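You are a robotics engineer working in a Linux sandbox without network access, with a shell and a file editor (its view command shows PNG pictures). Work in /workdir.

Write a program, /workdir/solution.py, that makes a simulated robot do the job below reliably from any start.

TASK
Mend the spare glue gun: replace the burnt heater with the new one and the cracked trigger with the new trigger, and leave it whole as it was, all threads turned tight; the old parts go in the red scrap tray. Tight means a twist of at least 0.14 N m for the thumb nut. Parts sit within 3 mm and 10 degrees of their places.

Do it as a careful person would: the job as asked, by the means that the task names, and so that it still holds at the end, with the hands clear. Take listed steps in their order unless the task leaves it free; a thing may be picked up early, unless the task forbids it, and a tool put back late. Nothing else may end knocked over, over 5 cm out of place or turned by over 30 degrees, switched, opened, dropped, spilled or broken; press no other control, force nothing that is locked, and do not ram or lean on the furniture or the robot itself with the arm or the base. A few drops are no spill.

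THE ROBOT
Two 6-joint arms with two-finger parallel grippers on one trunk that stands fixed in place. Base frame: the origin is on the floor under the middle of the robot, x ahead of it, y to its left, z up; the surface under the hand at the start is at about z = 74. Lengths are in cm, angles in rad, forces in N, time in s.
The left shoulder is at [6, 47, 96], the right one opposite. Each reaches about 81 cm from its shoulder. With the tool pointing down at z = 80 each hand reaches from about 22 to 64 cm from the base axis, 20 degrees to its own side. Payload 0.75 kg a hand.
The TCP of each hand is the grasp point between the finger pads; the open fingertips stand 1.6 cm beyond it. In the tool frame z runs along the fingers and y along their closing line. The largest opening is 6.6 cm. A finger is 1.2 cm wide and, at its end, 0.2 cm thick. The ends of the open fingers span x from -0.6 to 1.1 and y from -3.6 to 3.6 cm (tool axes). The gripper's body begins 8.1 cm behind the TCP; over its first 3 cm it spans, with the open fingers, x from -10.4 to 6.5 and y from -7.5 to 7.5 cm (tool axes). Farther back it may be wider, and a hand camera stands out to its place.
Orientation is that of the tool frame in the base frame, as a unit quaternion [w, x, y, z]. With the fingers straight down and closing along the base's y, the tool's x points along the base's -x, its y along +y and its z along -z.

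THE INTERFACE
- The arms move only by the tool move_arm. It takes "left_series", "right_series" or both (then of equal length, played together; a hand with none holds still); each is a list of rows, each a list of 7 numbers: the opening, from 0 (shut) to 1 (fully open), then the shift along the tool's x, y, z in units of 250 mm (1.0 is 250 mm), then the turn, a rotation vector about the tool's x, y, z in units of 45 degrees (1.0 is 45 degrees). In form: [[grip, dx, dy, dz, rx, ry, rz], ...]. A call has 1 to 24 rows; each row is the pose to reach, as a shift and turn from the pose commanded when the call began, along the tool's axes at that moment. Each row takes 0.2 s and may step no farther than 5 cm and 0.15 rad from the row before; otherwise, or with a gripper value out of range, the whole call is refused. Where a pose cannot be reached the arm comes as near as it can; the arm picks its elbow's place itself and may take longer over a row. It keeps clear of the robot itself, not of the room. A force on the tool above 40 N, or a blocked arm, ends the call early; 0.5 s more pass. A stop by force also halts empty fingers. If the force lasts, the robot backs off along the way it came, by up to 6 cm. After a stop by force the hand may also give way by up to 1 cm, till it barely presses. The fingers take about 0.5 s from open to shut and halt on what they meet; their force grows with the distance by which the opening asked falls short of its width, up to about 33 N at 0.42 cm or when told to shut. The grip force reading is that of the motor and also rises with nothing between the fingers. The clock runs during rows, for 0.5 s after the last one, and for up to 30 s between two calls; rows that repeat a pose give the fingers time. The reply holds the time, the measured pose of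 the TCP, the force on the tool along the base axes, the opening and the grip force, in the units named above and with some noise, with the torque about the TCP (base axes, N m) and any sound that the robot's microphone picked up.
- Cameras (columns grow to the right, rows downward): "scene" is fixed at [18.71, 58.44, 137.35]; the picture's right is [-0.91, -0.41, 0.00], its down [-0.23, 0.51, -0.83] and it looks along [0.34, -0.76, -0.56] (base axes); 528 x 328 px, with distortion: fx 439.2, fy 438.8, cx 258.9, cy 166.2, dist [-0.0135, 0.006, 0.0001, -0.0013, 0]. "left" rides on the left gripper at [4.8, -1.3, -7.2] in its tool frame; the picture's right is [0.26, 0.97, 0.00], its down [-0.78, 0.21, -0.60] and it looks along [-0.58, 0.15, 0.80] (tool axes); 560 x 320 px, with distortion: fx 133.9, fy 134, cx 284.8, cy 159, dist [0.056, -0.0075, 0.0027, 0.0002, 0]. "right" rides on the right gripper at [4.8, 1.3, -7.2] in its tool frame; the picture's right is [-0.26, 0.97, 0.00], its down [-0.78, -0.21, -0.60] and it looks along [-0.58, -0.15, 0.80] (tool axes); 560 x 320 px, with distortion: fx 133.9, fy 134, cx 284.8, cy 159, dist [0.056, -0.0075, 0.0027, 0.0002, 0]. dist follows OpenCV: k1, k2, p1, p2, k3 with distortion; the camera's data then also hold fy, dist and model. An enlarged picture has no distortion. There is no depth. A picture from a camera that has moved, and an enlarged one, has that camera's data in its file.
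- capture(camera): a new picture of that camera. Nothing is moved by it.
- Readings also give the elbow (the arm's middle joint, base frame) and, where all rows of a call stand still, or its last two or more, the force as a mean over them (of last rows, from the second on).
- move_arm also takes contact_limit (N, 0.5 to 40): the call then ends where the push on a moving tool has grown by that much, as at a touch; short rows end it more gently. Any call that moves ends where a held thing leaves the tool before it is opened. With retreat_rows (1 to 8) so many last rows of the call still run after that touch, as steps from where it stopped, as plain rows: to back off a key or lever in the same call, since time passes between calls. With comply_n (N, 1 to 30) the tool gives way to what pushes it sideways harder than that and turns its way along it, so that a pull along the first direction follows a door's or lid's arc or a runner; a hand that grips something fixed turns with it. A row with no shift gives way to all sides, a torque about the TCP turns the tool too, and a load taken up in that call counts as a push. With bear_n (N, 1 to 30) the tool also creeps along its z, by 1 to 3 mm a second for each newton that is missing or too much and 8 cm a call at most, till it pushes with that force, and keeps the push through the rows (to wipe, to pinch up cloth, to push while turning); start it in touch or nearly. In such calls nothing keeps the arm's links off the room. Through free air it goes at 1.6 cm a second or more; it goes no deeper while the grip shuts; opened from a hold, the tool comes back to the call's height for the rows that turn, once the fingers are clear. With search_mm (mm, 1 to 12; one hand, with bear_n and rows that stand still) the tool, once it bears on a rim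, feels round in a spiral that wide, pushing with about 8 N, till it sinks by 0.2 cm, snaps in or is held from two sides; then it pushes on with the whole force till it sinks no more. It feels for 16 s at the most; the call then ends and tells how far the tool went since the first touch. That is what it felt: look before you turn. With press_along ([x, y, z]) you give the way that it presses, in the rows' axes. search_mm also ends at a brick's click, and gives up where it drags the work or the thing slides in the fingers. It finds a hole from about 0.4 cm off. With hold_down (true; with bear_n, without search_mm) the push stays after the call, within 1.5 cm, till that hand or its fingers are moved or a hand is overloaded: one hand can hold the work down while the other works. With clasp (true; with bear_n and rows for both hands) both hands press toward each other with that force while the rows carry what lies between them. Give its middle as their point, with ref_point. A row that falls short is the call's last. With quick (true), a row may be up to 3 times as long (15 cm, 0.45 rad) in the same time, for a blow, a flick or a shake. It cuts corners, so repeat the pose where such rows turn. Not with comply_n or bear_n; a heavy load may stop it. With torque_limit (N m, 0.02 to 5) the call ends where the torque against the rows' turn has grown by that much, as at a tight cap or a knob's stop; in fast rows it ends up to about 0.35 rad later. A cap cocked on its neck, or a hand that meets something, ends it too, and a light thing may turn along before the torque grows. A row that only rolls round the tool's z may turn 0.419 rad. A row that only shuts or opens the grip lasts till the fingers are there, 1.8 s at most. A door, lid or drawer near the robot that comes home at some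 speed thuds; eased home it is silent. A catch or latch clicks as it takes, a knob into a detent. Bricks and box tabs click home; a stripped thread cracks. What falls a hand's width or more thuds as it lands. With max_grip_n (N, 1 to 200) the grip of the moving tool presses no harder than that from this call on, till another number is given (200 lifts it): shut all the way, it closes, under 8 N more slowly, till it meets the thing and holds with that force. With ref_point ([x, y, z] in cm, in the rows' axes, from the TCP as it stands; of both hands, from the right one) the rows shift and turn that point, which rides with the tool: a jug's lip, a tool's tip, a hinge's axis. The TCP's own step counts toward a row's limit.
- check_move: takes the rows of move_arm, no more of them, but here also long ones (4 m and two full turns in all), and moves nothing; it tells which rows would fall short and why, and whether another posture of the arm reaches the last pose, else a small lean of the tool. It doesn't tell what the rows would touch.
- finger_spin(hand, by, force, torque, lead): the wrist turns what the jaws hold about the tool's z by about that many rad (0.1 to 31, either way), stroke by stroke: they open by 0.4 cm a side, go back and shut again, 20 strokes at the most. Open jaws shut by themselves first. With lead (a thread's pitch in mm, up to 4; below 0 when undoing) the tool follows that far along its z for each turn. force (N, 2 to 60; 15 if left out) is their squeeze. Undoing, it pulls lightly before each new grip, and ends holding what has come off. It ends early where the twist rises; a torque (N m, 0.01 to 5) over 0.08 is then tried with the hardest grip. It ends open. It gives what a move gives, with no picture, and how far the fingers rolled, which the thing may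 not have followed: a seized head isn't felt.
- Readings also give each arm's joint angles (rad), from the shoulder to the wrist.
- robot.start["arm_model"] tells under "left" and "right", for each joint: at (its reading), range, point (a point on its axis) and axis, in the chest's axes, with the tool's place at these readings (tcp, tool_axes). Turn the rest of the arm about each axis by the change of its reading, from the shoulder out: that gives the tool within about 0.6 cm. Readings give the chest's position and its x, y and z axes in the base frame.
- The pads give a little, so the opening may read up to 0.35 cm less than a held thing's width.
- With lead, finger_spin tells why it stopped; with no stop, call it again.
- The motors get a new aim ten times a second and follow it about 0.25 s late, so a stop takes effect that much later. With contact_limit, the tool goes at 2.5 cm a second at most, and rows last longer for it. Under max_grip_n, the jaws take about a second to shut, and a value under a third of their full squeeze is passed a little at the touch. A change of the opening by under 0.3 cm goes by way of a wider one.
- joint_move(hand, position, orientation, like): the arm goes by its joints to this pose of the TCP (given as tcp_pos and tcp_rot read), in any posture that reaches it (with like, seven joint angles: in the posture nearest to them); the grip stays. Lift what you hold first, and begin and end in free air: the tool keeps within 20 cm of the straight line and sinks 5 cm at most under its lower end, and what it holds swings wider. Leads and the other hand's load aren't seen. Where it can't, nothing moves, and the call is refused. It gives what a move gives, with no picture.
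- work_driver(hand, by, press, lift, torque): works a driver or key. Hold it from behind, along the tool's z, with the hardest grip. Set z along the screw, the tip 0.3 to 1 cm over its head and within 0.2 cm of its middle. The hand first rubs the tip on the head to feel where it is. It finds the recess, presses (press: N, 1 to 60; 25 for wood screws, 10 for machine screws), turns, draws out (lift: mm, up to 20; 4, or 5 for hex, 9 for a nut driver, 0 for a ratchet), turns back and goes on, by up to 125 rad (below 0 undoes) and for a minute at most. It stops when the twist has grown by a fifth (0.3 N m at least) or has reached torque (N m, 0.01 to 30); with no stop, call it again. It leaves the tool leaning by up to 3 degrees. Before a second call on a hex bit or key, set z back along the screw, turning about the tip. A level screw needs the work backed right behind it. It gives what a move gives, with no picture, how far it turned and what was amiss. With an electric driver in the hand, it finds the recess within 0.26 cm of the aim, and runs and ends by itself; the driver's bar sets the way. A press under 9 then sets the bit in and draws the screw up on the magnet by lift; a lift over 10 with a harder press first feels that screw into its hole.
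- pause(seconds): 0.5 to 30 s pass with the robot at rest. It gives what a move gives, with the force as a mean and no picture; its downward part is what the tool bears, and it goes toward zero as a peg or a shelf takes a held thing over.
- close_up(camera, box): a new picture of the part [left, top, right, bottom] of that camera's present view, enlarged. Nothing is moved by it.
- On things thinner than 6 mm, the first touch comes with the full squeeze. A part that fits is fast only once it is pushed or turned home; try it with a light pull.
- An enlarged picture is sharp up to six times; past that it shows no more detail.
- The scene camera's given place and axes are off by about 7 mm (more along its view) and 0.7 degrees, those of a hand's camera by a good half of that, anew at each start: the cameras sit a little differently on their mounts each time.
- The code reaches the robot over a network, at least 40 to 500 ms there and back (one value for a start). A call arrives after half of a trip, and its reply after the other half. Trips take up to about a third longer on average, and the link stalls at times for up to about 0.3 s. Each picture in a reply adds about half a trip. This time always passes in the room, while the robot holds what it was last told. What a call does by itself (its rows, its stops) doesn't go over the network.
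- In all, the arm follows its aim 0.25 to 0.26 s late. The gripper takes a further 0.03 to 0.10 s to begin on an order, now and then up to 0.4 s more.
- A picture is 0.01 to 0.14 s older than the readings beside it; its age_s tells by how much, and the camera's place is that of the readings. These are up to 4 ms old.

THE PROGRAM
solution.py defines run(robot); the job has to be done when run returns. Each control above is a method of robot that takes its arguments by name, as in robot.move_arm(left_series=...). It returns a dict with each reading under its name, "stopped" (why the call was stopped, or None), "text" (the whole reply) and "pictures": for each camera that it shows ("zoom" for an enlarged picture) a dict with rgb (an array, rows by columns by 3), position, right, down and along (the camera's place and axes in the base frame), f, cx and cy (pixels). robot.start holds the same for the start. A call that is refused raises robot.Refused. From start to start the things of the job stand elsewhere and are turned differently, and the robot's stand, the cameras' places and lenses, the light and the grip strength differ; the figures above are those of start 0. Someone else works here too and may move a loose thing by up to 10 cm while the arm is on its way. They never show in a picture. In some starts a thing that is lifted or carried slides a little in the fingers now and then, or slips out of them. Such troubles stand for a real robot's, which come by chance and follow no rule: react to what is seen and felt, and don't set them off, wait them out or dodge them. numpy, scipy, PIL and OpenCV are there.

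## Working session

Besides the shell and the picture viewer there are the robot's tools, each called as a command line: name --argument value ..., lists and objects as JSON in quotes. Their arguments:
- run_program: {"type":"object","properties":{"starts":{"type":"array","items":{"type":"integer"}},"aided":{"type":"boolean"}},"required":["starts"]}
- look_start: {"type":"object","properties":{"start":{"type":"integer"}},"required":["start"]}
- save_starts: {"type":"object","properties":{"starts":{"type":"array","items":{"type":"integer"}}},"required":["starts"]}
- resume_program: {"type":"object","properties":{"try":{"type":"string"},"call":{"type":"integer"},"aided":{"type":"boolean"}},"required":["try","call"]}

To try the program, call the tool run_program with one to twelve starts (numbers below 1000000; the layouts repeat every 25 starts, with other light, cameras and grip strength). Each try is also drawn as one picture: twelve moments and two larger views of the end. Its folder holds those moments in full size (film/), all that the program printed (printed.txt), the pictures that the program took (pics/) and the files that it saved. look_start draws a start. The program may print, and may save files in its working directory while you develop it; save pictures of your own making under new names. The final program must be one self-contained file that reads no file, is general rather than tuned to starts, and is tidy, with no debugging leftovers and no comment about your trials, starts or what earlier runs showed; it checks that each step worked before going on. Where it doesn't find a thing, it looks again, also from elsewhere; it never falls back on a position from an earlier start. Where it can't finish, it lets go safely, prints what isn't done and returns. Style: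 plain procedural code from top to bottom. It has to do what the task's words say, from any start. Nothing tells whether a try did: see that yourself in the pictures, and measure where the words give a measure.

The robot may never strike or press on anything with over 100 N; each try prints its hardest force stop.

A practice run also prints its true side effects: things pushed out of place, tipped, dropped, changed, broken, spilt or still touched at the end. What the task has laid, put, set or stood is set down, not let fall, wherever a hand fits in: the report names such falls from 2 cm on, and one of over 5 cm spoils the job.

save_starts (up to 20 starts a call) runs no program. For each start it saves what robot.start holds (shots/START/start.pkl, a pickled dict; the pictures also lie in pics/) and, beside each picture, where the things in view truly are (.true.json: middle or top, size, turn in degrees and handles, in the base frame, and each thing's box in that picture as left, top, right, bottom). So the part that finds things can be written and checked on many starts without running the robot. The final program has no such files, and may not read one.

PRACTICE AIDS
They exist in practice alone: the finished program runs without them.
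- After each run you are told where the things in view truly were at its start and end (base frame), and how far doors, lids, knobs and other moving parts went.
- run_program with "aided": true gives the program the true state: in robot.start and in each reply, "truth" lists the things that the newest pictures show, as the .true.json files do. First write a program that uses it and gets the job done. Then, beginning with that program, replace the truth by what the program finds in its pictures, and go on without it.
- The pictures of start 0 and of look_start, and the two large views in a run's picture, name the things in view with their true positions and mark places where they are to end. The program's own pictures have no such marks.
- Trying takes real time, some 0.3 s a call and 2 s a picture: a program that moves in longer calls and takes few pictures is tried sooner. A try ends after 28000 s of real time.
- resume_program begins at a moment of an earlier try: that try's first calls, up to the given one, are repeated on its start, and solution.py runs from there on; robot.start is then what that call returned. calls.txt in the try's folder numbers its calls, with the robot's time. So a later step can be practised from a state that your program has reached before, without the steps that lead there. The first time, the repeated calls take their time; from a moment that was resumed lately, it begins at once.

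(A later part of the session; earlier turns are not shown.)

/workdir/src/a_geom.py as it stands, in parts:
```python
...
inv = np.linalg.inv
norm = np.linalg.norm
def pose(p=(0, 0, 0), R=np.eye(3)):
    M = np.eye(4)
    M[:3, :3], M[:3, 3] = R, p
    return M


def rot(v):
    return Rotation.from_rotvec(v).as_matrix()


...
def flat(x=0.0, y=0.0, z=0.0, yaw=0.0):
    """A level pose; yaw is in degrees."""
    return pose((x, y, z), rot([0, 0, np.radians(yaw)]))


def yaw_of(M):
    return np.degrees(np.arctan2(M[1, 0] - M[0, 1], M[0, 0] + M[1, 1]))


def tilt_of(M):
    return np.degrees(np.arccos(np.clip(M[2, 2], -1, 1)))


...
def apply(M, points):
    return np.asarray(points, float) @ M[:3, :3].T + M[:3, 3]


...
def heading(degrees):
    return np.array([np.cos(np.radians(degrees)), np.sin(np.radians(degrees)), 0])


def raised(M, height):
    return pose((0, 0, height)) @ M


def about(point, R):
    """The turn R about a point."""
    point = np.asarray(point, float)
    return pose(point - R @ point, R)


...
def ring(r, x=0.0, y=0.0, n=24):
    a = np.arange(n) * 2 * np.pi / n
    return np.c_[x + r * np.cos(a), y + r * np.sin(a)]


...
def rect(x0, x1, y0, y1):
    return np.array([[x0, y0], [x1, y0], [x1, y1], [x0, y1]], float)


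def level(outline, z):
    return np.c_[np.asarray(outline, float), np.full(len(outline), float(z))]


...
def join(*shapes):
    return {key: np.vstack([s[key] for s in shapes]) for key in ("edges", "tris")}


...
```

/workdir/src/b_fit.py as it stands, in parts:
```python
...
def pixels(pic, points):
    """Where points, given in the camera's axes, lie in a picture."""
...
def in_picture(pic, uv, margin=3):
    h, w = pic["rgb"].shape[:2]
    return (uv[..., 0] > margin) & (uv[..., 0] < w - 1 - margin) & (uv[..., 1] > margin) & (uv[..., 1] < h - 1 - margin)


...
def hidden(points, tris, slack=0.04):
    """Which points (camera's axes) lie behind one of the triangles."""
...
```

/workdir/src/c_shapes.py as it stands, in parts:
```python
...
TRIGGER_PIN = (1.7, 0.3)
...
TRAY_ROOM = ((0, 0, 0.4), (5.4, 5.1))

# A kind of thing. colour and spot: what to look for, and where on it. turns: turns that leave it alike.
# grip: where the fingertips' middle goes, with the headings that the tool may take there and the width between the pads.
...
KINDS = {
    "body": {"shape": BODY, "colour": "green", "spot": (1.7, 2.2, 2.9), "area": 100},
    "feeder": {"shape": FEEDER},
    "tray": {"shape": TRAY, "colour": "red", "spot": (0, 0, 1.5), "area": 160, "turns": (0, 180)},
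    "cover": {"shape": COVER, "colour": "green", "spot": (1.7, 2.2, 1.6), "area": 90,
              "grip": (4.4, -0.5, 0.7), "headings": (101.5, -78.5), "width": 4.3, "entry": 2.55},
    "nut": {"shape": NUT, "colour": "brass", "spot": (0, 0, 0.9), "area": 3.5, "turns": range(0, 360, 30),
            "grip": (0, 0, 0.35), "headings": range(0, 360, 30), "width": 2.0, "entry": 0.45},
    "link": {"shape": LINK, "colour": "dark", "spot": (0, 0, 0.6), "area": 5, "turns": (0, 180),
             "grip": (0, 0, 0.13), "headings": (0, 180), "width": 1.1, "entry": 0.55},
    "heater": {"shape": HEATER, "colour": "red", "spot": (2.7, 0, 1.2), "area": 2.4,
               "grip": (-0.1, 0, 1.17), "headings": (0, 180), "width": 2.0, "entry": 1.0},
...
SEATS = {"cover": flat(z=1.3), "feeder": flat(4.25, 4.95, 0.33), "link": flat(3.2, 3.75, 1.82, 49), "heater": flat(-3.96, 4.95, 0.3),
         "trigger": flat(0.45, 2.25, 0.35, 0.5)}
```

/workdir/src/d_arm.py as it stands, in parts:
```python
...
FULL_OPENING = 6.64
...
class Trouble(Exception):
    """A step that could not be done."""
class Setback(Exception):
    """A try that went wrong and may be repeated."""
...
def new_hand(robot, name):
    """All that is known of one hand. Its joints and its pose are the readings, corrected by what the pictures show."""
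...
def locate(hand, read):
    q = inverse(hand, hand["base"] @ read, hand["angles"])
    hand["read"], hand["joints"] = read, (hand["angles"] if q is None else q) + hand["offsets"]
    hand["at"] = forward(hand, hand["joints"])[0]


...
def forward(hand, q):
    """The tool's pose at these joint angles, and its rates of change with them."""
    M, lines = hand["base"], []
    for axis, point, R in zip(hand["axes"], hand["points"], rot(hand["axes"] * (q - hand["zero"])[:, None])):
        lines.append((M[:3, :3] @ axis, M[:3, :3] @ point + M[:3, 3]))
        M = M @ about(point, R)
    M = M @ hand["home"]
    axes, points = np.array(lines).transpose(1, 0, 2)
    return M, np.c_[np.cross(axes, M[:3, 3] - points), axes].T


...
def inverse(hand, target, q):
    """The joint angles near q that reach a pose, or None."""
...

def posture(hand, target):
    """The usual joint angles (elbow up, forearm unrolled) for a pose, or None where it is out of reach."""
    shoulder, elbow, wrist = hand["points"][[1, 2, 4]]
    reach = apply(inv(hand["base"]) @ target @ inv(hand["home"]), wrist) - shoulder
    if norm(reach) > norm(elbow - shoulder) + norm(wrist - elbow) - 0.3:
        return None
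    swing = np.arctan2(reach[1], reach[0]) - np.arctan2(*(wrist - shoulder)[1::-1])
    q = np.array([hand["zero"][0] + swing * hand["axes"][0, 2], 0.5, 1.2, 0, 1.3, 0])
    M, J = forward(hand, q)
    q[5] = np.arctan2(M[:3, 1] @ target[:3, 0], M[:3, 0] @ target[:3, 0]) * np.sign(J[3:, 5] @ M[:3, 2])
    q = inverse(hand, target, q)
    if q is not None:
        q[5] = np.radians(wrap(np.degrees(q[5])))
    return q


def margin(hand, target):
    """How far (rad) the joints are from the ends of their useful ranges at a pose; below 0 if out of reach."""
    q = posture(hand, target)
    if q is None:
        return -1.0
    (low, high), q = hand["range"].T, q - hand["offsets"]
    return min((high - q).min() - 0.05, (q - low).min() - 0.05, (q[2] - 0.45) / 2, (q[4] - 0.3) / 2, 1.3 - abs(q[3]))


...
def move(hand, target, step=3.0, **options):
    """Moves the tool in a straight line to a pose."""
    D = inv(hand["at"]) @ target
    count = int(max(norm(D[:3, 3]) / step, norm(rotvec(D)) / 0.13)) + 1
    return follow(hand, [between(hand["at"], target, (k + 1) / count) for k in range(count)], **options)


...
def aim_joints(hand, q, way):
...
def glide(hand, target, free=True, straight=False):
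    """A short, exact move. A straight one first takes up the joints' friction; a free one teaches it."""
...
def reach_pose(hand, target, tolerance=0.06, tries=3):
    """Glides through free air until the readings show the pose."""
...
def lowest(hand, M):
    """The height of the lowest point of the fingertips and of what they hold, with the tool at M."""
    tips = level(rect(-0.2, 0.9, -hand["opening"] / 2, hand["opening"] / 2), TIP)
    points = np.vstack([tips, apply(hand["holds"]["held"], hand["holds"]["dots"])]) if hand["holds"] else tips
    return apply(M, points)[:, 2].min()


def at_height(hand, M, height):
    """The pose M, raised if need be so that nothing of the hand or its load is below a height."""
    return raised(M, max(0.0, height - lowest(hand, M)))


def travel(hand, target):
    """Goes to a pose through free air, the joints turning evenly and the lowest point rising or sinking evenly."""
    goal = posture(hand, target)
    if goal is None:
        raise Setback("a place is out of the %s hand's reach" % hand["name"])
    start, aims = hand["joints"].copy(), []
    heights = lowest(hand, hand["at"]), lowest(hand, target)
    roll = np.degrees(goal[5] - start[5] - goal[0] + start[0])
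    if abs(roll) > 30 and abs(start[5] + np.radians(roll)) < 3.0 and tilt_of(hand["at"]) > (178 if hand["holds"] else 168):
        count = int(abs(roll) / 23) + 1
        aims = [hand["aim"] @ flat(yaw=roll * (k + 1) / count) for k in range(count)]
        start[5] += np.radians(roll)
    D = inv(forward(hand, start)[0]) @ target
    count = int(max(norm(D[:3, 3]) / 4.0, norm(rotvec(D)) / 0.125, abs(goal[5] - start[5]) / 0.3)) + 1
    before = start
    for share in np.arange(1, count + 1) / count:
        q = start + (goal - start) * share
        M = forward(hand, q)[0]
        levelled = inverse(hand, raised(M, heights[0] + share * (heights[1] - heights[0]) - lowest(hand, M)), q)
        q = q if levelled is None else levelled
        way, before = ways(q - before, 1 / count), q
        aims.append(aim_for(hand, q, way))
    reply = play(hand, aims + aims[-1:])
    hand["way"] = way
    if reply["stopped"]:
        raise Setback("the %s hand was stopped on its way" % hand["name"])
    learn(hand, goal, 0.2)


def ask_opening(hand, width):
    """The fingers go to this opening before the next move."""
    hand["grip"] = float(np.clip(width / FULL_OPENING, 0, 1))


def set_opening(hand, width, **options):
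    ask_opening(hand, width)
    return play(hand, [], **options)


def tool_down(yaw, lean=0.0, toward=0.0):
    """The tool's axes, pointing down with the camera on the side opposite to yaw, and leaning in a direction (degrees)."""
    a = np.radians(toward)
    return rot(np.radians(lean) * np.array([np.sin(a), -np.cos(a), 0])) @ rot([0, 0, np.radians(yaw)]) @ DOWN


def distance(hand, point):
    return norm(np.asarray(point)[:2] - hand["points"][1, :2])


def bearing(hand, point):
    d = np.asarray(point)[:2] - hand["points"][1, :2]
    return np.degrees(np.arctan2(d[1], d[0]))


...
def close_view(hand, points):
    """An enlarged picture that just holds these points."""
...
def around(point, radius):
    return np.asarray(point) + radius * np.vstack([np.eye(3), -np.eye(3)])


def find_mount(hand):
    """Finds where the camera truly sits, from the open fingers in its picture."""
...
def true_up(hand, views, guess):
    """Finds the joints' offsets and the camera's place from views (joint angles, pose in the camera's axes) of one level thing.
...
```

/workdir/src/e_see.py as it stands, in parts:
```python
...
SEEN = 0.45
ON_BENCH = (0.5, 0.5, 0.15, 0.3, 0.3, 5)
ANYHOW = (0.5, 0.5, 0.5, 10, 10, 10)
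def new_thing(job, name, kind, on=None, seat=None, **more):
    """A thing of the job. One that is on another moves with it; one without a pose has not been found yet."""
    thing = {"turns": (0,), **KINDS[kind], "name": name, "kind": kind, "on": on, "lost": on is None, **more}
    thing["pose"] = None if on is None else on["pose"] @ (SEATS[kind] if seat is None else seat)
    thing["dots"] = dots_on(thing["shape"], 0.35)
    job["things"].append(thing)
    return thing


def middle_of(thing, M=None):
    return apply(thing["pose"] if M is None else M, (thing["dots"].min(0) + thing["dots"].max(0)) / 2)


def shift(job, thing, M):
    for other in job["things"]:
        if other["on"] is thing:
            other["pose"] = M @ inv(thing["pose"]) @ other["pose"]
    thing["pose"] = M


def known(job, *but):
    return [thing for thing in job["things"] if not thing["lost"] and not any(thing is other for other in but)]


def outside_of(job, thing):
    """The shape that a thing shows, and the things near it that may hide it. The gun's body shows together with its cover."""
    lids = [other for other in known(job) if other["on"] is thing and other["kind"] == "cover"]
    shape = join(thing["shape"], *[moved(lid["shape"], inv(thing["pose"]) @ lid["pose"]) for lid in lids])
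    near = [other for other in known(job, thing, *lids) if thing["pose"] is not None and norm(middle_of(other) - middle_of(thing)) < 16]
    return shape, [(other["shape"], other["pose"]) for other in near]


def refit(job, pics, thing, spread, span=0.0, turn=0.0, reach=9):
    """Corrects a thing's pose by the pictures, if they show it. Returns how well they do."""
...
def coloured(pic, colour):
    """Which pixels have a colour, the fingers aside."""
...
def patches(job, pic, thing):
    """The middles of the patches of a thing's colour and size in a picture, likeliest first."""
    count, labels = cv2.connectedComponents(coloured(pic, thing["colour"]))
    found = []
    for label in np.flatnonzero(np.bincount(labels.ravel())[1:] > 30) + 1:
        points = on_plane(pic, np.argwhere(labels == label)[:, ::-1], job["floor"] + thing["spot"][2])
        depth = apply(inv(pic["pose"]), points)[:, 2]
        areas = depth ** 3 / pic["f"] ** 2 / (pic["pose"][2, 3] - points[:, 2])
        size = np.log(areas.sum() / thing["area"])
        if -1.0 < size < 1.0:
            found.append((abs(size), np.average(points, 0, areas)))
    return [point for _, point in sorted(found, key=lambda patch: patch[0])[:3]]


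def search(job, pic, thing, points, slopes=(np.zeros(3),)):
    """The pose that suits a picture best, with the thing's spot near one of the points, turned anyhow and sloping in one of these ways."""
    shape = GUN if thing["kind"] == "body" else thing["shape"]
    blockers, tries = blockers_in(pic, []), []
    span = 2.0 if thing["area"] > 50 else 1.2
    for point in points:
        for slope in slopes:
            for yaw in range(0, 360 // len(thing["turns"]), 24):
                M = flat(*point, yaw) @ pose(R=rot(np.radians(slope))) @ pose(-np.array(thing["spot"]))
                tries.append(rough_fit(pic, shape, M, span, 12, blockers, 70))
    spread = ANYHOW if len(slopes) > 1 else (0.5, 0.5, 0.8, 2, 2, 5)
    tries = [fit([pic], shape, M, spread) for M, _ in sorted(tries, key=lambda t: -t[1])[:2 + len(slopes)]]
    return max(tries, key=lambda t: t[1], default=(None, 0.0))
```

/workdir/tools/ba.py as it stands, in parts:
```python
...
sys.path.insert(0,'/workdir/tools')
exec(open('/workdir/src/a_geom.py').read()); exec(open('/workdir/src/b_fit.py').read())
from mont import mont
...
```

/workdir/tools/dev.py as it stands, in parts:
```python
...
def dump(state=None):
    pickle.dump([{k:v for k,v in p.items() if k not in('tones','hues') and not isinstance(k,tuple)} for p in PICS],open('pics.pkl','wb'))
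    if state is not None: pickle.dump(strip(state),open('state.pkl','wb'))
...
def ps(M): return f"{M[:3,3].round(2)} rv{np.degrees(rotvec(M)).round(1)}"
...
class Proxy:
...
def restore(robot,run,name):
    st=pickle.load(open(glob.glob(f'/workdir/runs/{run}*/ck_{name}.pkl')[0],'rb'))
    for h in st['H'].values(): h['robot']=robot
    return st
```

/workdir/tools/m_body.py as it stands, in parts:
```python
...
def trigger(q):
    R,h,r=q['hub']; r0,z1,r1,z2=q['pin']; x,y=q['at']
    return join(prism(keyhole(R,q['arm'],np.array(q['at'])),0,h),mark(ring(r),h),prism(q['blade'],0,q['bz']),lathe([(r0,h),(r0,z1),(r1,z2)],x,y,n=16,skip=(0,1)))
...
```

View /workdir/view/a.png

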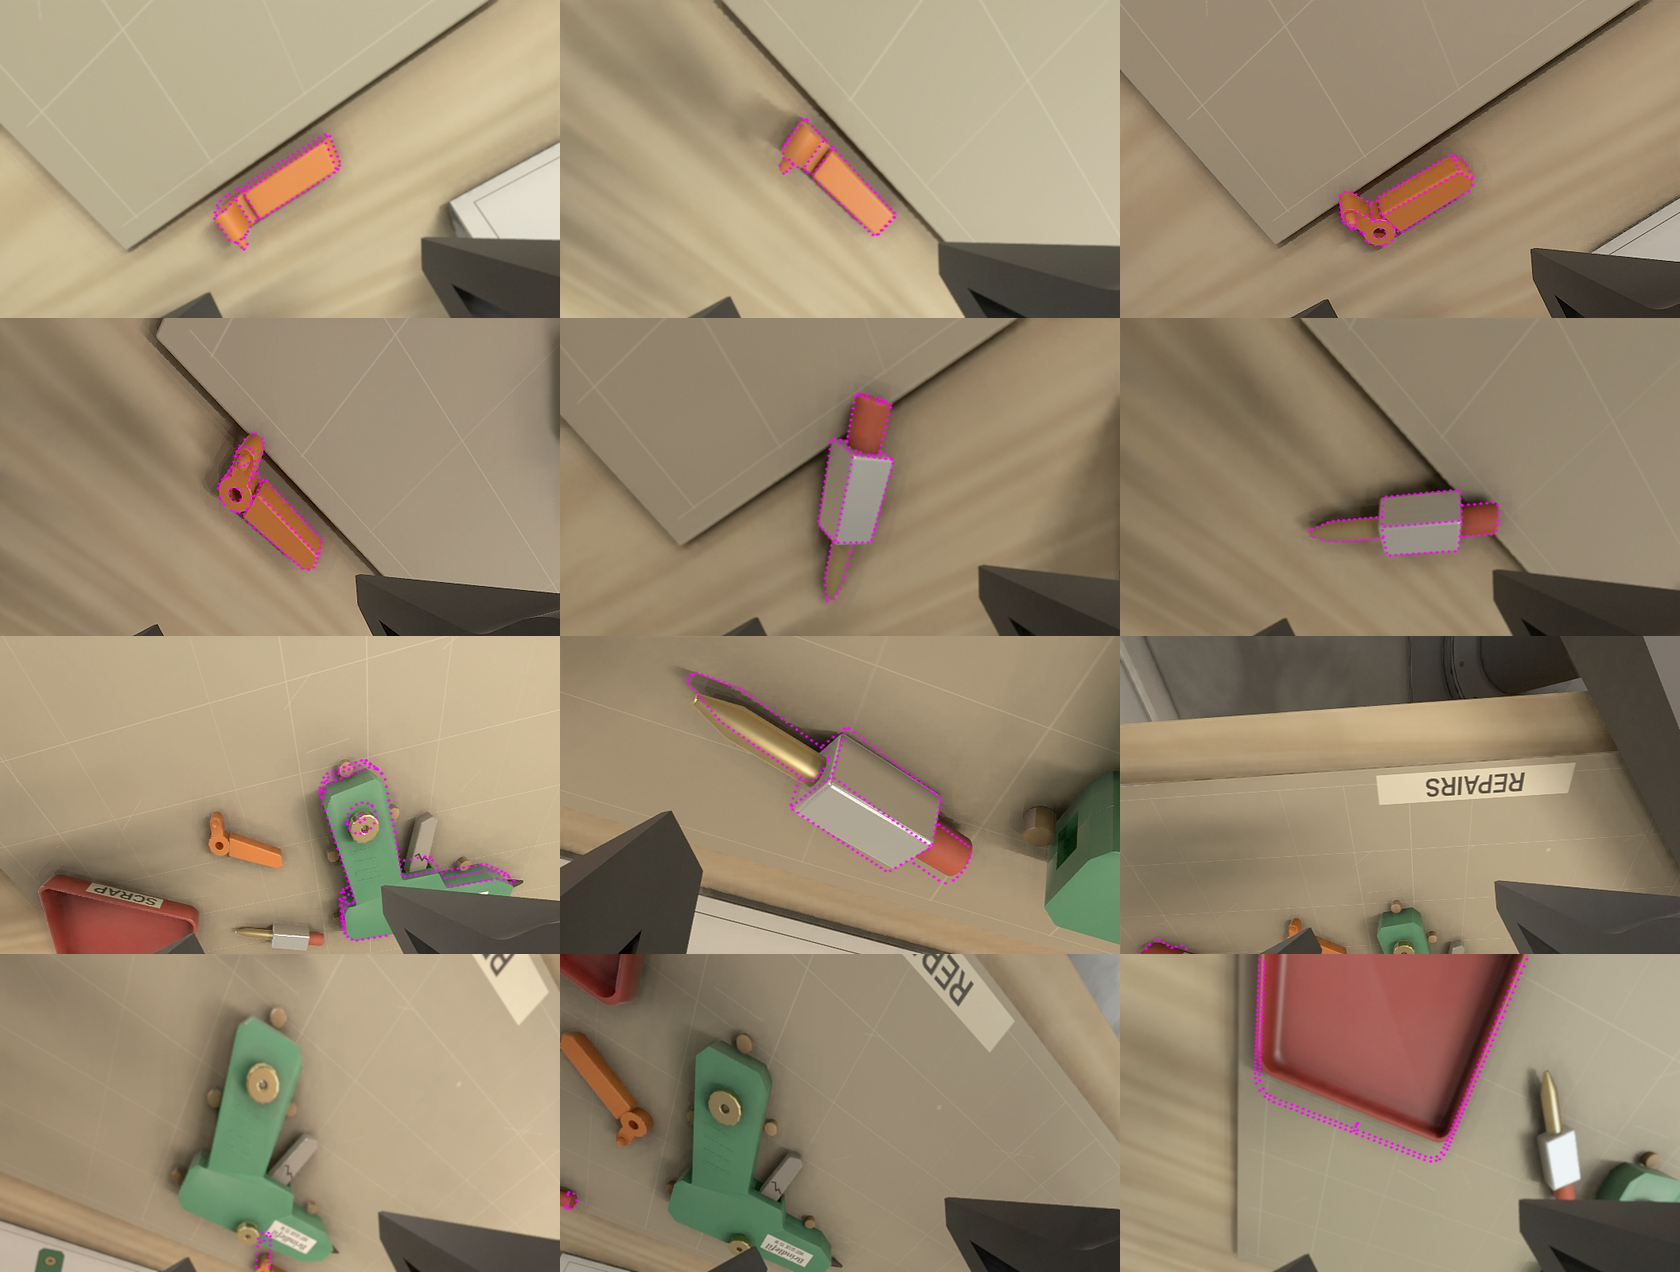

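```bash
cd /workdir && python3 - <<'E'
s=open('src/a_geom.py').read()
s=s.replace('''def rot(v):
    return Rotation.from_rotvec(v).as_matrix()
''','''def rot(v):
    return cv2.Rodrigues(np.asarray(v, float))[0]
''')
open('src/a_geom.py','w').write(s)
s=open('src/d_arm.py').read()
s=s.replace('''    for axis, point, R in zip(hand["axes"], hand["points"], rot(hand["axes"] * (q - hand["zero"])[:, None])):
        lines.append((M[:3, :3] @ axis, M[:3, :3] @ point + M[:3, 3]))
        M = M @ about(point, R)''','''    for axis, point, turn in zip(hand["axes"], hand["points"], q - hand["zero"]):
        lines.append((M[:3, :3] @ axis, M[:3, :3] @ point + M[:3, 3]))
        M = M @ about(point, rot(axis * turn))''')
a=s.index("def posture"); b=s.index("def margin")
s=s[:a]+'''def turn_between(a, b, axis):
    """The turn about an axis that takes a toward b."""
    across = axis[[1, 2, 0]] * a[[2, 0, 1]] - axis[[2, 0, 1]] * a[[1, 2, 0]]
    return np.arctan2(across @ b, a @ b - (a @ axis) * (b @ axis))


def posture(hand, target):
    """The usual joint angles (elbow up, forearm unrolled) for a pose, or None where it is out of reach."""
    axes, (shoulder, elbow, wrist) = hand["axes"], hand["points"][[1, 2, 4]]
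    change = inv(hand["base"]) @ target @ inv(hand["home"])
    upper, fore, reach = elbow - shoulder, wrist - elbow, apply(change, wrist) - shoulder
    bend = (reach @ reach - upper @ upper - fore @ fore) / (2 * norm(upper) * norm(fore))
    if abs(bend) > 0.98:
        return None
    turns = np.zeros(6)
    turns[0] = turn_between(upper + fore, reach, axes[0])
    bent = turn_between(upper, fore, axes[2])
    turns[2] = np.sign(bent) * np.arccos(bend) - bent
    swing, bending = rot(axes[0] * turns[0]), rot(axes[2] * turns[2])
    turns[1] = turn_between(upper + bending @ fore, swing.T @ reach, axes[1])
    rest = (swing @ rot(axes[1] * turns[1]) @ bending).T @ change[:3, :3]
    bent = turn_between(axes[3], axes[5], axes[4])
    turns[4] = np.sign(bent) * np.arccos(np.clip(axes[3] @ rest @ axes[5], -1, 1)) - bent
    bending = rot(axes[4] * turns[4])
    turns[3] = turn_between(bending @ axes[5], rest @ axes[5], axes[3])
    turns[5] = turn_between(axes[4], (rot(axes[3] * turns[3]) @ bending).T @ rest @ axes[4], axes[5])
    return (hand["zero"] + turns + np.pi) % (2 * np.pi) - np.pi


'''+s[b:]
s=s.replace('''    goal = posture(hand, target)
    if goal is None:
        raise Setback("a place is out of the %s hand's reach" % hand["name"])
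    start, aims''','''    goal = posture(hand, target)
    goal = None if goal is None else inverse(hand, target, goal)
    if goal is None:
        raise Setback("a place is out of the %s hand's reach" % hand["name"])
    start, aims''')
open('src/d_arm.py','w').write(s)

s=open('src/e_see.py').read()
s=s.replace('''    tries = [fit([pic], shape, M, spread) for M, _ in sorted(tries, key=lambda t: -t[1])[:2 + len(slopes)]]
    return max(tries, key=lambda t: t[1], default=(None, 0.0))
''','''    tries = [fit([pic], shape, M, spread, reach=14) for M, _ in sorted(tries, key=lambda t: -t[1])[:2 + len(slopes)]]
    return max([(M, score * in_view(pic, thing, M) ** 0.5) for M, score in tries], key=lambda t: t[1], default=(None, 0.0))
''')
s=s.replace('''def search(job''','''def in_view(pic, thing, M):
    """The share of a thing that lies in the picture and not behind the fingers."""
    points = apply(inv(pic["pose"]) @ M, thing["dots"][::len(thing["dots"]) // 100 + 1])
    return (in_picture(pic, pixels(pic, points)) & ~hidden(points, pic["fingers"])).mean()


def search(job''')
s+='''

# ---------------------------------------------------------------- looking with the hands

CARRY = 4.6
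LOOKOUTS = [(42, -4), (38, -26), (54, -24), (54, -4), (30, -8), (44, -42), (36, 14), (52, 16), (62, -38), (28, -38), (40, 32)]
SLOPES = [np.zeros(3)] + [25 * heading(a) for a in (0, 90, 180, 270)]
ON_EDGE = [np.array([0, 90, 0]), np.array([0, -90, 0]), np.array([90, 0, 0])]


def rise(hand, job, height=CARRY + 0.6):
    """Lifts the hand, with its load, straight up to a height over the board."""
    lift = job["floor"] + height - lowest(hand, hand["at"])
    if lift > 3:
        move(hand, raised(hand["at"], lift))
    elif lift > 0.25:
        glide(hand, raised(hand["at"], lift), straight=True)


def rest(hand, job):
    """Takes a hand out of the way, to its own side."""
    if not hand["resting"]:
        rise(hand, job, 9)
        travel(hand, pose((36, 42 * hand["side"], job["floor"] + 25), tool_down(0)))
        hand["resting"] = True


def take_turn(hand, job):
    """Makes room for one hand to work. At its first turn it learns where it truly is."""
    for other in job["hands"]:
        if other is not hand:
            rest(other, job)
    hand["resting"] = False
    if not hand["trued"] and not job["gun"]["lost"]:
        study_gun(hand, job)


def hand_for(job, point):
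    """The hand to look at a place with: one that is at work, if it gets near."""
    return min(job["hands"], key=lambda hand: max(distance(hand, point), 62) + 3 * hand["resting"] + 4 * (not hand["trued"]) + 0.1 * hand["side"])


def view_from_above(hand, job, point, height, radius, turn=0.0):
    """Takes the open hand over a place and returns a picture of it."""
    way, far = bearing(hand, point), distance(hand, point)
    tool = pose((*(np.asarray(point)[:2] + heading(way)[:2] * min(1.8, 63 - far)), job["floor"] + height),
                tool_down(way + turn, np.clip(2 * (far - 53), 0, 22), way))
    for _ in range(15):
        if margin(hand, tool) < 0:
            tool = pose(-heading(way)) @ tool
    ask_opening(hand, FULL_OPENING)
    rise(hand, job)
    travel(hand, tool)
    return close_view(hand, level(ring(radius, *point[:2], n=8), job["floor"] + 1))


def study_gun(hand, job):
    """Looks at the gun from several sides and corrects the hand's readings by what it sees."""
    gun, views = job["gun"], []
    G, shape = gun["pose"], outside_of(job, gun)[0]
    way = bearing(hand, G[:3, 3])
    middle = G[:3, 3] + heading(way) * min(0, 55 - distance(hand, G[:3, 3]))
    ask_opening(hand, FULL_OPENING)
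    for out, up, yaw, lean in ((0, 14, 0, 0), (0, 14, 120, 0), (4, 10, 50, 20), (4, 10, -50, 20), (0, 14, -120, 0), (0, 9, 0, 0)):
        target = pose(middle + out * heading(way) + (0, 0, up), tool_down(way + yaw, lean, way))
        if margin(hand, target) < 0:
            continue
        travel(hand, target)
        if not views and not find_mount(hand):
            continue
        pic = close_view(hand, apply(G, level(OUTLINE, 2)))
        seen = fit([pic], shape, G, (1, 1, 1, 3, 3, 3), 2.0 if views else 3.5, 6, reach=14)[0]
        seen, score = fit([pic], shape, seen, (1, 1, 1, 3, 3, 3), 0.4, 1)
        if score > 0.55:
            G = seen
            views.append((hand["joints"], inv(pic["pose"]) @ seen))
    if len(views) < 3:
        raise Setback("the %s camera doesn't show the gun well" % hand["name"])
    G, spread = true_up(hand, views, G)
    print("   trued", ps(G), round(spread, 3), len(views))  # DEV
    if any(other["trued"] for other in job["hands"]):
        hand["base"] = gun["pose"] @ inv(G)
        locate(hand, hand["read"])
    else:
        shift(job, gun, G)
        job["floor"] = G[2, 3]
    hand["trued"] = True


def inspect(job, thing, point):
    """Looks for a thing near a point, closely and from two sides. Returns whether it is there."""
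    hand = hand_for(job, point)
    take_turn(hand, job)
    big = thing["area"] > 50
    height, radius = (15, 11) if big else (8.5, 6.5)
    first = view_from_above(hand, job, point, height, radius, -30)
    points = [p for p in patches(job, first, thing) if norm((p - point)[:2]) < radius]
    if not thing["colour"]:
        points = [point + (x, y, 0) for x in (-2.4, 0, 2.4) for y in (-2.4, 0, 2.4)]
    M, score = search(job, first, thing, points)
    if score < 0.62 and not big:
        M, score = max((M, score), search(job, first, thing, points, SLOPES + ON_EDGE), key=lambda t: t[1])
    if score < 0.35:
        return False
    shape = GUN if thing["kind"] == "body" else thing["shape"]
    second = view_from_above(hand, job, middle_of(thing, M), height, radius, 30)
    if hand["trued"]:
        M, score = fit([second, first], shape, M, ANYHOW, reach=14)
    else:
        M, score = fit([second], shape, M, ANYHOW, 2.0, 5, reach=14)
    print("   inspect", thing["name"], ps(M), round(tilt_of(M)), round(score, 2))  # DEV
    if score < 0.5:
        return False
    if tilt_of(M) < 5:
        M = about(middle_of(thing, M), flat(yaw=yaw_of(M))[:3, :3] @ M[:3, :3].T) @ M
    if thing["pose"] is None:
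        thing["pose"] = M
    shift(job, thing, M)
    thing["lost"], thing["on"] = False, None
    return True


def find(job, thing):
    """Finds a thing: first where it was last, then from above that place and from the other lookouts."""
    places = [np.array([x, y, job["floor"]]) for x, y in LOOKOUTS]
    if thing["pose"] is not None:
        last = np.r_[apply(thing["pose"], thing["spot"])[:2], job["floor"] + thing["spot"][2]]
        if inspect(job, thing, last):
            return
        places = [last] + sorted(places, key=lambda place: norm(place - last))
        job["overviews"].clear()
    for place in places:
        key = tuple(place[:2])
        if key not in job["overviews"]:
            hand = hand_for(job, place)
            take_turn(hand, job)
            job["overviews"][key] = view_from_above(hand, job, place, 18, 14)
        pic = job["overviews"][key]
        for point in patches(job, pic, thing):
            taken = any(other["kind"] == thing["kind"] and norm((middle_of(other) - point)[:2]) < 2 for other in known(job, thing))
            if not taken and search(job, pic, thing, [point])[1] > 0.3 and inspect(job, thing, point):
                return
    raise Trouble("the %s isn't to be seen" % thing["name"])
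'''
s=s.replace('''    count, labels = cv2.connectedComponents(coloured(pic, thing["colour"]))
    found = []''','''    if not thing["colour"]:
        return []
    labels, found = cv2.connectedComponents(coloured(pic, thing["colour"]))[1], []''')
open('src/e_see.py','w').write(s)
E
cat > src/f_carry.py <<'E'
# ---------------------------------------------------------------- planning a carry

LEANS = (0, 8, -8, 15, -15, 21, -21, 26, -26, 31, -31)
SPARE = 1.3


def grips_on(thing):
    """The poses that the tool may take on a thing, in the thing's axes, each with what speaks against it."""
    grips = []
    for number, yaw in enumerate(thing["headings"]):
        for lean in LEANS:
            tips = np.add(thing["grip"], (0, 0, 0.4 * abs(np.sin(np.radians(lean)))))
            grips.append((pose(tips, tool_down(yaw, lean, yaw)) @ pose((-PAD, 0, -TIP)), 1.5 * number if thing["kind"] == "trigger" else 0))
    return grips


def obstacles(job, *but):
    return np.vstack([apply(thing["pose"], thing["dots"]) for thing in known(job, *but)])


def clearance(job, tool, width, opening, dots):
    """How far the fingers, between two openings, and the gripper's body stay from the dots and the bench."""
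    x, y, z = apply(inv(tool), dots).T
    up, y = np.clip(TIP - z, 0, 5.6), np.abs(y)
    fingers = np.max([z - TIP, -0.16 - 0.36 * up - x, x - 0.84 - 0.2 * up, width / 2 - y, y - opening / 2 - 0.18 - 0.42 * up], 0)
    body = np.max([z + 8.1, -10.4 - x, x - 6.5, y - 7.5], 0)
    camera = np.max([z + 6.8, 2.5 - x, x - 7.2, y - 3.5], 0)
    corners = apply(tool, [(-10.4, 0, -8.1), (6.5, 7.5, -8.1), (6.5, -7.5, -8.1), (7.2, 0, -6.8)])
    return min(fingers.min(), body.min() - 0.4, camera.min() - 0.4, corners[:, 2].min() - job["floor"] - 0.6)


def strain(hand, job, tool, width, dots):
    """What speaks against a hand's gripping at this pose; None if it can't."""
    lean = 180 - tilt_of(tool)
    room = min(margin(hand, tool), margin(hand, raised(tool, 4.5))) if lean < 40 else -1
    if room < 0:
        return None
    gap = clearance(job, tool, width, width + SPARE, dots)
    if gap < 0.08:
        return None
    behind = apply(inv(job["gun"]["pose"]) @ tool, level(rect(-10.4, 7.2, -7.5, 7.5), -8.1))
    over_leaflet = np.maximum(behind[:, 1] - 0.7 * behind[:, 2] - 16, 0) * (np.abs(behind[:, 0]) < 30)
    return (lean / 18) ** 2 + 8 * max(0.08 - room, 0) + 2 * max(0.25 - gap, 0) + 2 * over_leaflet.max()


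def holds_at(job, thing, M, choices, dots):
    """Those of the choices (cost, hand, grip) that work with the thing at pose M, cheapest first."""
    found = [(strain(hand, job, M @ grip, thing["width"], dots), cost, hand, grip) for cost, hand, grip in choices]
    return sorted([(more + cost, hand, grip) for more, cost, hand, grip in found if more is not None], key=lambda hold: hold[0])


def free_places(job, thing, anchor, room, gap, near, step=2.0):
    """Places (cost, anchor, pose in its axes) within a room where the thing would lie a gap clear of all else, nearest first."""
    (x, y, z), half = room
    others = apply(inv(anchor["pose"]), obstacles(job, thing, *([anchor] if anchor["kind"] == "tray" else [])))
    tree, dots = cKDTree(others[:, :2]), thing["dots"][np.unique(np.round(thing["dots"][:, :2] / 0.8), axis=0, return_index=True)[1]]
    middle = np.r_[middle_of(thing, np.eye(4))[:2], 0]
    spots = np.array([(x + a * step, y + b * step, z) for a in range(-int(half[0] / step), int(half[0] / step) + 1)
                      for b in range(-int(half[1] / step), int(half[1] / step) + 1)])
    places = []
    for yaw in range(0, 360, 30):
        turned = flat(yaw=yaw) @ pose(-middle)
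        points = spots[:, None] + apply(turned, dots)
        fits = (np.abs(points[..., :2] - (x, y)) < half).all((1, 2)) & (apply(anchor["pose"], points)[..., 0].min(1) > 24)
        gaps = tree.query(points[fits][..., :2], distance_upper_bound=gap + 1.5)[0].min(1, initial=gap + 1.5)
        places += [(0.1 * norm(apply(anchor["pose"], spot)[:2] - near[:2]) + 0.5 * (gap + 1.5 - g), anchor, pose(spot) @ turned)
                   for spot, g in zip(spots[fits], gaps) if g > gap]
    return sorted(places, key=lambda place: place[0])


def on_board(job, thing, near):
    return free_places(job, thing, job["gun"], BOARD_ROOM, 2.2, near)


def best_place(job, thing, holds, places, dots, onward=None):
    """The cheapest (cost, hand, grip, place) among the holds and the places, or None. onward: choices of which one has to work there too."""
    best = None
    for place in places:
        M = place[1]["pose"] @ place[2]
        useful = [hold for hold in holds if distance(hold[1], M[:3, 3]) < 75 and (best is None or hold[0] + place[0] < best[0])]
        if best is not None and holds[0][0] + place[0] >= best[0] - 0.3:
            break
        there = holds_at(job, thing, M, useful[:10], dots)
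        next_holds = [(0,)] if onward is None or not there else holds_at(job, thing, M, onward[:10], dots)
        if there and next_holds:
            cost = there[0][0] + place[0] + next_holds[0][0] - (onward[0][0] if onward else 0)
            if best is None or cost < best[0]:
                best = (cost, *there[0][1:], place)
    return best


def plan(job, thing, places):
    """The hand, the grip and the place for the thing's next carry, and whether that is one of the places or a stop on the way."""
    dots = obstacles(job, thing)
    choices = [(cost + 1.5 * hand["resting"] + 1.5 * (not hand["trued"]), hand, grip) for hand in job["hands"] for grip, cost in grips_on(thing)]
    holder = [hand for hand in job["hands"] if hand["holds"] is thing]
    holds = [(0, holder[0], inv(thing["held"]))] if holder else holds_at(job, thing, thing["pose"], choices, dots)
    if not holds:
        raise Trouble("no hand gets a grip on the %s" % thing["name"])
    best = best_place(job, thing, holds, places, dots) or best_place(job, thing, holds[10:], places[:60], dots)
    if best:
        return (*best[1:], True)
    for _, anchor, seat in places[::len(places) // 40 + 1]:
        onward = holds_at(job, thing, anchor["pose"] @ seat, choices, dots)
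        near = (thing["pose"][:3, 3] + (anchor["pose"] @ seat)[:3, 3]) / 2
        best = onward and best_place(job, thing, holds, on_board(job, thing, near), dots, onward)
        if best:
            return (*best[1:], False)
    raise Trouble("the hands can't take the %s to its place" % thing["name"])


# ---------------------------------------------------------------- picking up and putting down

IN_PLACE = (0.3, 0.3, 0.1, 0.1, 0.1, 0.5)
IN_GUN = (0.2, 0.2, 0.15, 2, 2, 3)


def view_of(hand, *items):
    """A close picture of things (thing, pose), large ones only as far as they lie near the fingertips."""
    points = np.vstack([apply(M, thing["dots"][::5]) for thing, M in items])
    points = points[norm((points - apply(hand["at"], (0, 0, TIP)))[:, :2], axis=1) < 8]
    tips = apply(hand["at"], (0, 0, TIP))
    return close_view(hand, np.vstack([points, around(tips - (0, 0, 1), 2.5)]))


def see_gun(hand, job, pic):
    gun = job["gun"]
    score = refit(job, [pic], gun, IN_PLACE, 0.4, 1)
    if score < SEEN:
        score = refit(job, [pic], gun, IN_PLACE, 2.0, 8)
    return score


def see_thing(hand, job, thing):
    """Corrects the pose of a thing that lies under the hand. Returns whether it was seen there."""
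    pic = view_of(hand, (thing, thing["pose"]))
    if thing["on"] is job["gun"]:
        gun_score = see_gun(hand, job, pic)
        score = gun_score if thing["kind"] == "cover" else refit(job, [pic], thing, IN_GUN)
    else:
        score = refit(job, [pic], thing, ON_BENCH if tilt_of(thing["pose"]) < 3 else IN_GUN, 0.8, 6)
    print("   see", thing["name"], dv(job, thing), round(score, 2))  # DEV
    return score > SEEN


def see_load(hand, job, pic):
    """Corrects where the held thing sits in the fingers. Returns whether it was seen there."""
    thing = hand["holds"]
    shape, others = outside_of(job, thing)
    guess = pic["tool"] @ thing["held"]
    M, score = fit([pic], shape, guess, (0.1, 0.1, 0.03, 0.4, 0.4, 1.5), others=others)
    tries = [fit([pic], shape, guess, (0.5, 0.5, 0.3, 6, 6, 6), others=others, reach=20)]
    if max(score, tries[0][1]) < 0.9 * thing["best score"]:
        for turn in (-25, -12, 0, 12, 25):
            swung = pic["tool"] @ about((PAD, 0, TIP - 0.4), rot([0, np.radians(turn), 0])) @ thing["held"]
            tries.append(fit([pic], shape, swung, (0.5, 0.5, 0.5, 8, 8, 8), 1.0, 4, others, 20))
    loose = max(tries, key=lambda t: t[1])
    print("   load", ps(inv(guess) @ M), round(score, 2), "loose", ps(inv(guess) @ loose[0]), round(loose[1], 2))  # DEV
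    if loose[1] > score + 0.05:
        M, score = loose
    if score > SEEN:
        thing["held"], thing["pose"], thing["best score"] = inv(pic["tool"]) @ M, M, score
    return score > SEEN


def take_hold(hand, thing, width):
    """Notes that the shut fingers have a thing of this width between them."""
    if not width - 0.5 < hand["opening"] < width + 0.3:
        raise Setback("the fingers didn't close on the %s" % thing["name"])
    thing["held"], thing["best score"], thing["gripped"] = inv(hand["at"]) @ thing["pose"], 0.6, hand["opening"]
    hand["holds"], thing["on"] = thing, None


def lift_out(hand, job, entry):
    """Lifts the load straight up, gently as long as it is in a seat, and on to the height for carrying."""
    start = hand["at"]
    for height in np.arange(0.35, entry + 0.5, 0.5) if entry else ():
        glide(hand, raised(start, height), free=False, straight=True)
    glide(hand, at_height(hand, raised(start, entry + 0.5), job["floor"] + CARRY), straight=not entry)


def pick(hand, job, thing, grip):
    top = apply(thing["pose"], thing["dots"])[:, 2].max()
    entry = thing["entry"] if thing["on"] is job["gun"] else 0
    ask_opening(hand, thing["width"] + SPARE)
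    rise(hand, job)
    travel(hand, at_height(hand, thing["pose"] @ grip, job["floor"] + CARRY + 0.4))
    glide(hand, at_height(hand, thing["pose"] @ grip, top + 1.2))
    if not see_thing(hand, job, thing):
        thing["lost"] = True
        raise Setback("the %s isn't where it was" % thing["name"])
    tool = thing["pose"] @ grip
    reach_pose(hand, at_height(hand, tool, top + 0.3), 0.1, 2)
    glide(hand, tool, free=False, straight=True)
    miss = hand["at"][:3, 3] - tool[:3, 3]
    if miss[2] > 0.12:
        glide(hand, raised(tool, -0.1), free=False)
    if hand["at"][2, 3] - tool[2, 3] > 0.3:
        raise Setback("the fingers met something over the %s" % thing["name"])
    aim_joints(hand, hand["joints"], np.zeros(6))
    set_opening(hand, 0, max_grip_n=job["squeeze"])
    print("   gripped", thing["name"], hand["opening"], miss.round(2), (hand["at"] - tool)[:3, 3].round(2))  # DEV
    sideways = (inv(hand["at"]) @ tool)[1, 3]
    thing["pose"] = pose(-sideways * hand["at"][:3, 1]) @ thing["pose"]
    take_hold(hand, thing, thing["width"])
    lift_out(hand, job, entry)


def let_go(hand, width):
    hand["holds"] = None
    set_opening(hand, width + SPARE)


def put(hand, job, thing, place):
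    """Sets the held thing down at a place, or into its seat in the gun."""
    _, anchor, seat = place
    snug = anchor is job["gun"] and seat[2, 3] > 0.1
    entry = thing["entry"] if snug else 0.3

    def tool():
        return anchor["pose"] @ seat @ inv(thing["held"])

    rise(hand, job, CARRY)
    travel(hand, at_height(hand, raised(tool(), entry + 0.5), job["floor"] + CARRY))
    for height in (None, entry + 0.3) if snug else (None,):
        if height:
            reach_pose(hand, raised(tool(), height), 0.1, 2)
        pic = view_of(hand, (thing, thing["pose"]), (anchor, anchor["pose"]) if snug else (thing, anchor["pose"] @ seat))
        if snug and thing["kind"] != "cover":
            score = see_gun(hand, job, pic)
            print("   gun", ps(anchor["pose"]), round(score, 2))  # DEV
        if not see_load(hand, job, pic):
            raise Setback("the %s doesn't show in the fingers" % thing["name"])
        if strain(hand, job, tool(), thing["width"], obstacles(job, thing)) is None:
            raise Setback("the %s has shifted in the fingers" % thing["name"])
    if anchor["kind"] == "tray":
        before = anchor["pose"]
        if refit(job, [close_view(hand, apply(before, anchor["dots"][::20]))], anchor, ON_BENCH, 1.0, 4) < SEEN:
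            anchor["lost"] = True
            raise Setback("the tray isn't where it was")
    goal = tool()
    reach_pose(hand, raised(goal, entry + 0.2), 0.04 if snug else 0.2, 4 if snug else 1)
    trace = [(hand["at"] - raised(goal, entry + 0.2))[:3, 3].round(2)]  # DEV
    for height in [*np.arange(entry - 0.25, 0.1, -0.5), -0.15]:
        glide(hand, raised(goal, height), free=False, straight=True)
        trace.append((hand["at"] - raised(goal, height))[:3, 3].round(2))  # DEV
        if hand["at"][2, 3] - goal[2, 3] - height > 0.45:
            break
    print("   put", thing["name"], *trace)  # DEV
    if snug and hand["at"][2, 3] - goal[2, 3] > 0.3:
        lift_out(hand, job, entry)
        raise Setback("the %s didn't go into its seat" % thing["name"])
    let_go(hand, thing["width"])
    thing["pose"], thing["on"] = anchor["pose"] @ seat, anchor if snug or anchor["kind"] == "tray" else None
    top = apply(thing["pose"], thing["dots"])[:, 2].max()
    glide(hand, at_height(hand, hand["at"], top + 1.2), straight=True)
    if not see_thing(hand, job, thing):
        thing["lost"] = True
        raise Setback("the %s doesn't lie where it was put" % thing["name"])


def bring(job, thing, places):
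    """Takes a thing to one of the places that places() lists, by way of a stop on the board if need be."""
    for _ in range(10):
        hand = None
        try:
            if thing["lost"]:
                find(job, thing)
            hand, grip, place, arrives = plan(job, thing, places())
            print("  plan", thing["name"], hand["name"], ps(thing["pose"] @ grip), ps(place[1]["pose"] @ place[2]), arrives, job_clock(job))  # DEV
            take_turn(hand, job)
            if hand["holds"] is None:
                pick(hand, job, thing, grip)
            put(hand, job, thing, place)
            if arrives:
                return
        except Setback as setback:
            print("Again:", setback)
            if hand and hand["holds"] is None:
                set_opening(hand, thing["width"] + SPARE)
    raise Trouble("the %s didn't get to its place" % thing["name"])
E
cat >> tools/dev.py <<'E'
def job_clock(job): return getattr(job['hands'][0]['robot'],'clock',0)
def dv(job,thing): return ps(inv(job['gun']['pose'])@thing['pose'])
def truth_of(robot,names=None):
    T=[t for t in robot.last.get('truth',[]) if 'centre' in t]
    return ' '.join(f"{t['name'][-9:]}{t['centre']}/{t['yaw']:.0f}"+(f"/t{t['tilt']}" if t['tilt'] else '') for t in T if (names is None or any(n in t['name'] for n in names)) and 'board' not in t['name'] and 'leaflet' not in t['name'])
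def save(robot,name,job):
    hs=job['hands']; rb=hs[0]['robot']; ov=job['overviews']; job['overviews']={}
    for h in hs: h['robot']=None
    pickle.dump(job,open(f'ck_{name}.pkl','wb'))
    for h in hs: h['robot']=rb
    job['overviews']=ov
    print(f'## checkpoint {name} at call {robot.n}, t={robot.clock}')
def load(robot,run,name):
    job=pickle.load(open(glob.glob(f'/workdir/runs/{run}*/ck_{name}.pkl')[0],'rb'))
    for h in job['hands']: h['robot']=robot
    for t in job['things']: t.update(KINDS[t['kind']],**({'colour':t['colour']} if 'colour' in t else {}))
    return job
def named(job,name): return [t for t in job['things'] if t['name']==name][0]
E
python3 - <<'E'
exec(open('/workdir/tools/dev.py').read())
st=pickle.load(open('/workdir/shots/0/start.pkl','rb'))
class Rb: start=st
for n in ('right','left'):
  h=new_hand(Rb,n); e=[]
  t=time.time()
  for k in range(100): m=margin(h,pose((45,10*h['side'],78),tool_down(k*3.6,25,k*50)))
  print((time.time()-t)*10,'ms')
  for k in range(100):
    T=pose((40,10*h['side'],78),tool_down(k*3.6,25,k*50)); q=posture(h,T)
    if q is not None: e.append(np.abs(inverse(h,T,q)-q).max())
  print(len(e),max(e))
j=pickle.load(open('/workdir/runs/015_start0/ck_parked0.pkl','rb')); print({k:(v if k!='H' and k!='gun shape' and k!='hands' else 0) for k,v in j.items()}); print(j['H']['right'].keys())
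E
tail -4 runs/015_start0/printed.txt; grep -n "nut" runs/015_start0/printed.txt | tail -3
```

```text
0.29279470443725586 ms
100 0.0018836967003790228
0.28911590576171875 ms
100 0.0005644329990567298
{'hands': 0, 'gun': array([[ 0.002,  1.   ,  0.003, 43.583],
       [-1.   ,  0.002, -0.002, -1.122],
       [-0.002, -0.003,  1.   , 74.914],
       [ 0.   ,  0.   ,  0.   ,  1.   ]]), 'gun shape': 0, 'H': 0}
dict_keys(['name', 'side', 'lead', 'grip', 'sent grip', 'zero', 'range', 'axes', 'points', 'home', 'way', 'offsets', 'base', 'trued', 'angles', 'opening', 'read', 'joints', 'at', 'aim', 'lens', 'mount', 'given mount'])
## checkpoint parked0 at call 153, t=348.6
## checkpoint atcover at call 159, t=356.0
cover 4.21
## checkpoint lifted at call 163, t=359.3
61:   gun [43.65 -1.2  74.93] rv[ -0.    0.2 -89.9] 0.88 nut [0.736 6.164 3.344] 0.7
63:   gun [43.57 -1.08 74.94] rv[ -0.    0.2 -90.1] 0.9 nut [0.749 6.162 3.404] 0.61
65:   gun [43.58 -1.12 74.91] rv[ -0.    0.3 -89.9] 0.9 nut [0.754 6.157 3.42 ] 0.58
```

```bash
cd /workdir && python3 - <<'E'
s=open('src/c_shapes.py').read()
s=s.replace('''"spot": (0, 0, 0.9), "area": 3.5, "turns": range(0, 360, 30),''','''"spot": (0, 0, 0.9), "area": 3.5, "turns": range(0, 360, 30), "rolls": (0, 180),''')
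s=s.replace('''"area": 5, "turns": (0, 180),''','''"area": 5, "turns": (0, 180), "rolls": (0, 180),''')
s=s.replace('''"spot": (2.7, 0, 1.2), "area": 2.4,''','''"spot": (2.7, 0, 1.2), "area": 2.4, "rolls": (0, 90, 180, 270),''')
s=s.replace("turns: turns that leave it alike.","turns, rolls: those about its z and x that leave it alike.")
open('src/c_shapes.py','w').write(s)
s=open('src/e_see.py').read()
s=s.replace('''{"turns": (0,), **KINDS''','''{"turns": (0,), "rolls": (0,), **KINDS''')
s=s.replace('''    if tilt_of(M) < 5:
''','''    M = min([M @ about(middle_of(thing, np.eye(4)), rot([np.radians(roll), 0, 0])) for roll in thing["rolls"]], key=tilt_of)
    if tilt_of(M) < 5:
''')
open('src/e_see.py','w').write(s)
E
cat > src/h_job.py <<'E'
# ---------------------------------------------------------------- the job

def seats_for(job, thing, seat):
    return [(0, job["gun"], seat @ flat(yaw=turn)) for turn in thing["turns"]]


def park(job, thing):
    near = apply(job["gun"]["pose"], (-4, -12, 0) if thing["kind"] == "cover" else (10, 2, 0))
    bring(job, thing, lambda: on_board(job, thing, near))


def scrap(job, thing, tray):
    def places():
        if tray["lost"]:
            find(job, tray)
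        inside = free_places(job, thing, tray, TRAY_ROOM, 0.7, thing["pose"][:3, 3], 0.7)
        return sorted([(cost * 0.2 - 0.6 * norm(middle_of(thing, seat)[:2]), anchor, seat) for cost, anchor, seat in inside], key=lambda place: place[0])

    bring(job, thing, places)


def link_seat(job, trigger, feeder):
    """The link's pose in the gun, with its eyes on the pins of the trigger and the feeder as they stand."""
    a, b = apply(inv(job["gun"]["pose"]), [apply(trigger["pose"], (*TRIGGER_PIN, 1.8)), apply(feeder["pose"], (0, 0, 1.8))])
    return flat(*(a + b)[:2] / 2, SEATS["link"][2, 3], np.degrees(np.arctan2(*(b - a)[1::-1])))
E
cat > solution.py <<'E'
exec(open('/workdir/tools/dev.py').read())
def run(robot):
    robot=Proxy(robot,153)
    old=restore(robot,'015_start0','parked0'); L,R=old['H']['left'],old['H']['right']
    for h in (L,R): h.update(lead=LEAD.copy(),way=np.zeros(6),resting=False,holds=None)
    job={'hands':[L,R],'things':[],'overviews':{},'floor':old['gun'][2,3],'squeeze':15}
    gun=job['gun']=new_thing(job,'gun','body'); gun['pose']=flat(*old['gun'][:3,3],yaw_of(old['gun'])); gun['lost']=False
    cover=new_thing(job,'cover','cover',gun); link=new_thing(job,'link','link',gun); feeder=new_thing(job,'feeder','feeder',gun)
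    oh=new_thing(job,'burnt heater','heater',gun,colour='dark',spot=(-.5,0,1.6),area=13); ot=new_thing(job,'cracked trigger','trigger',gun,colour=None)
    tray=new_thing(job,'tray','tray'); nh=new_thing(job,'new heater','heater'); nt=new_thing(job,'new trigger','trigger')
    nuts=[new_thing(job,'nut','nut') for k in (0,1)]
    try:
        for t in (tray,nh,nt,*nuts): find(job,t)
        save(robot,'found',job)
        park(job,cover); print(truth_of(robot)); save(robot,'cover',job)
        park(job,link); print(truth_of(robot)); save(robot,'link',job)
        scrap(job,oh,tray); print(truth_of(robot)); save(robot,'oh',job)
        scrap(job,ot,tray); print(truth_of(robot)); save(robot,'ot',job)
    except Trouble as e: print('TROUBLE',e)
    finally: dump()
E
```

```text
(no output)
```

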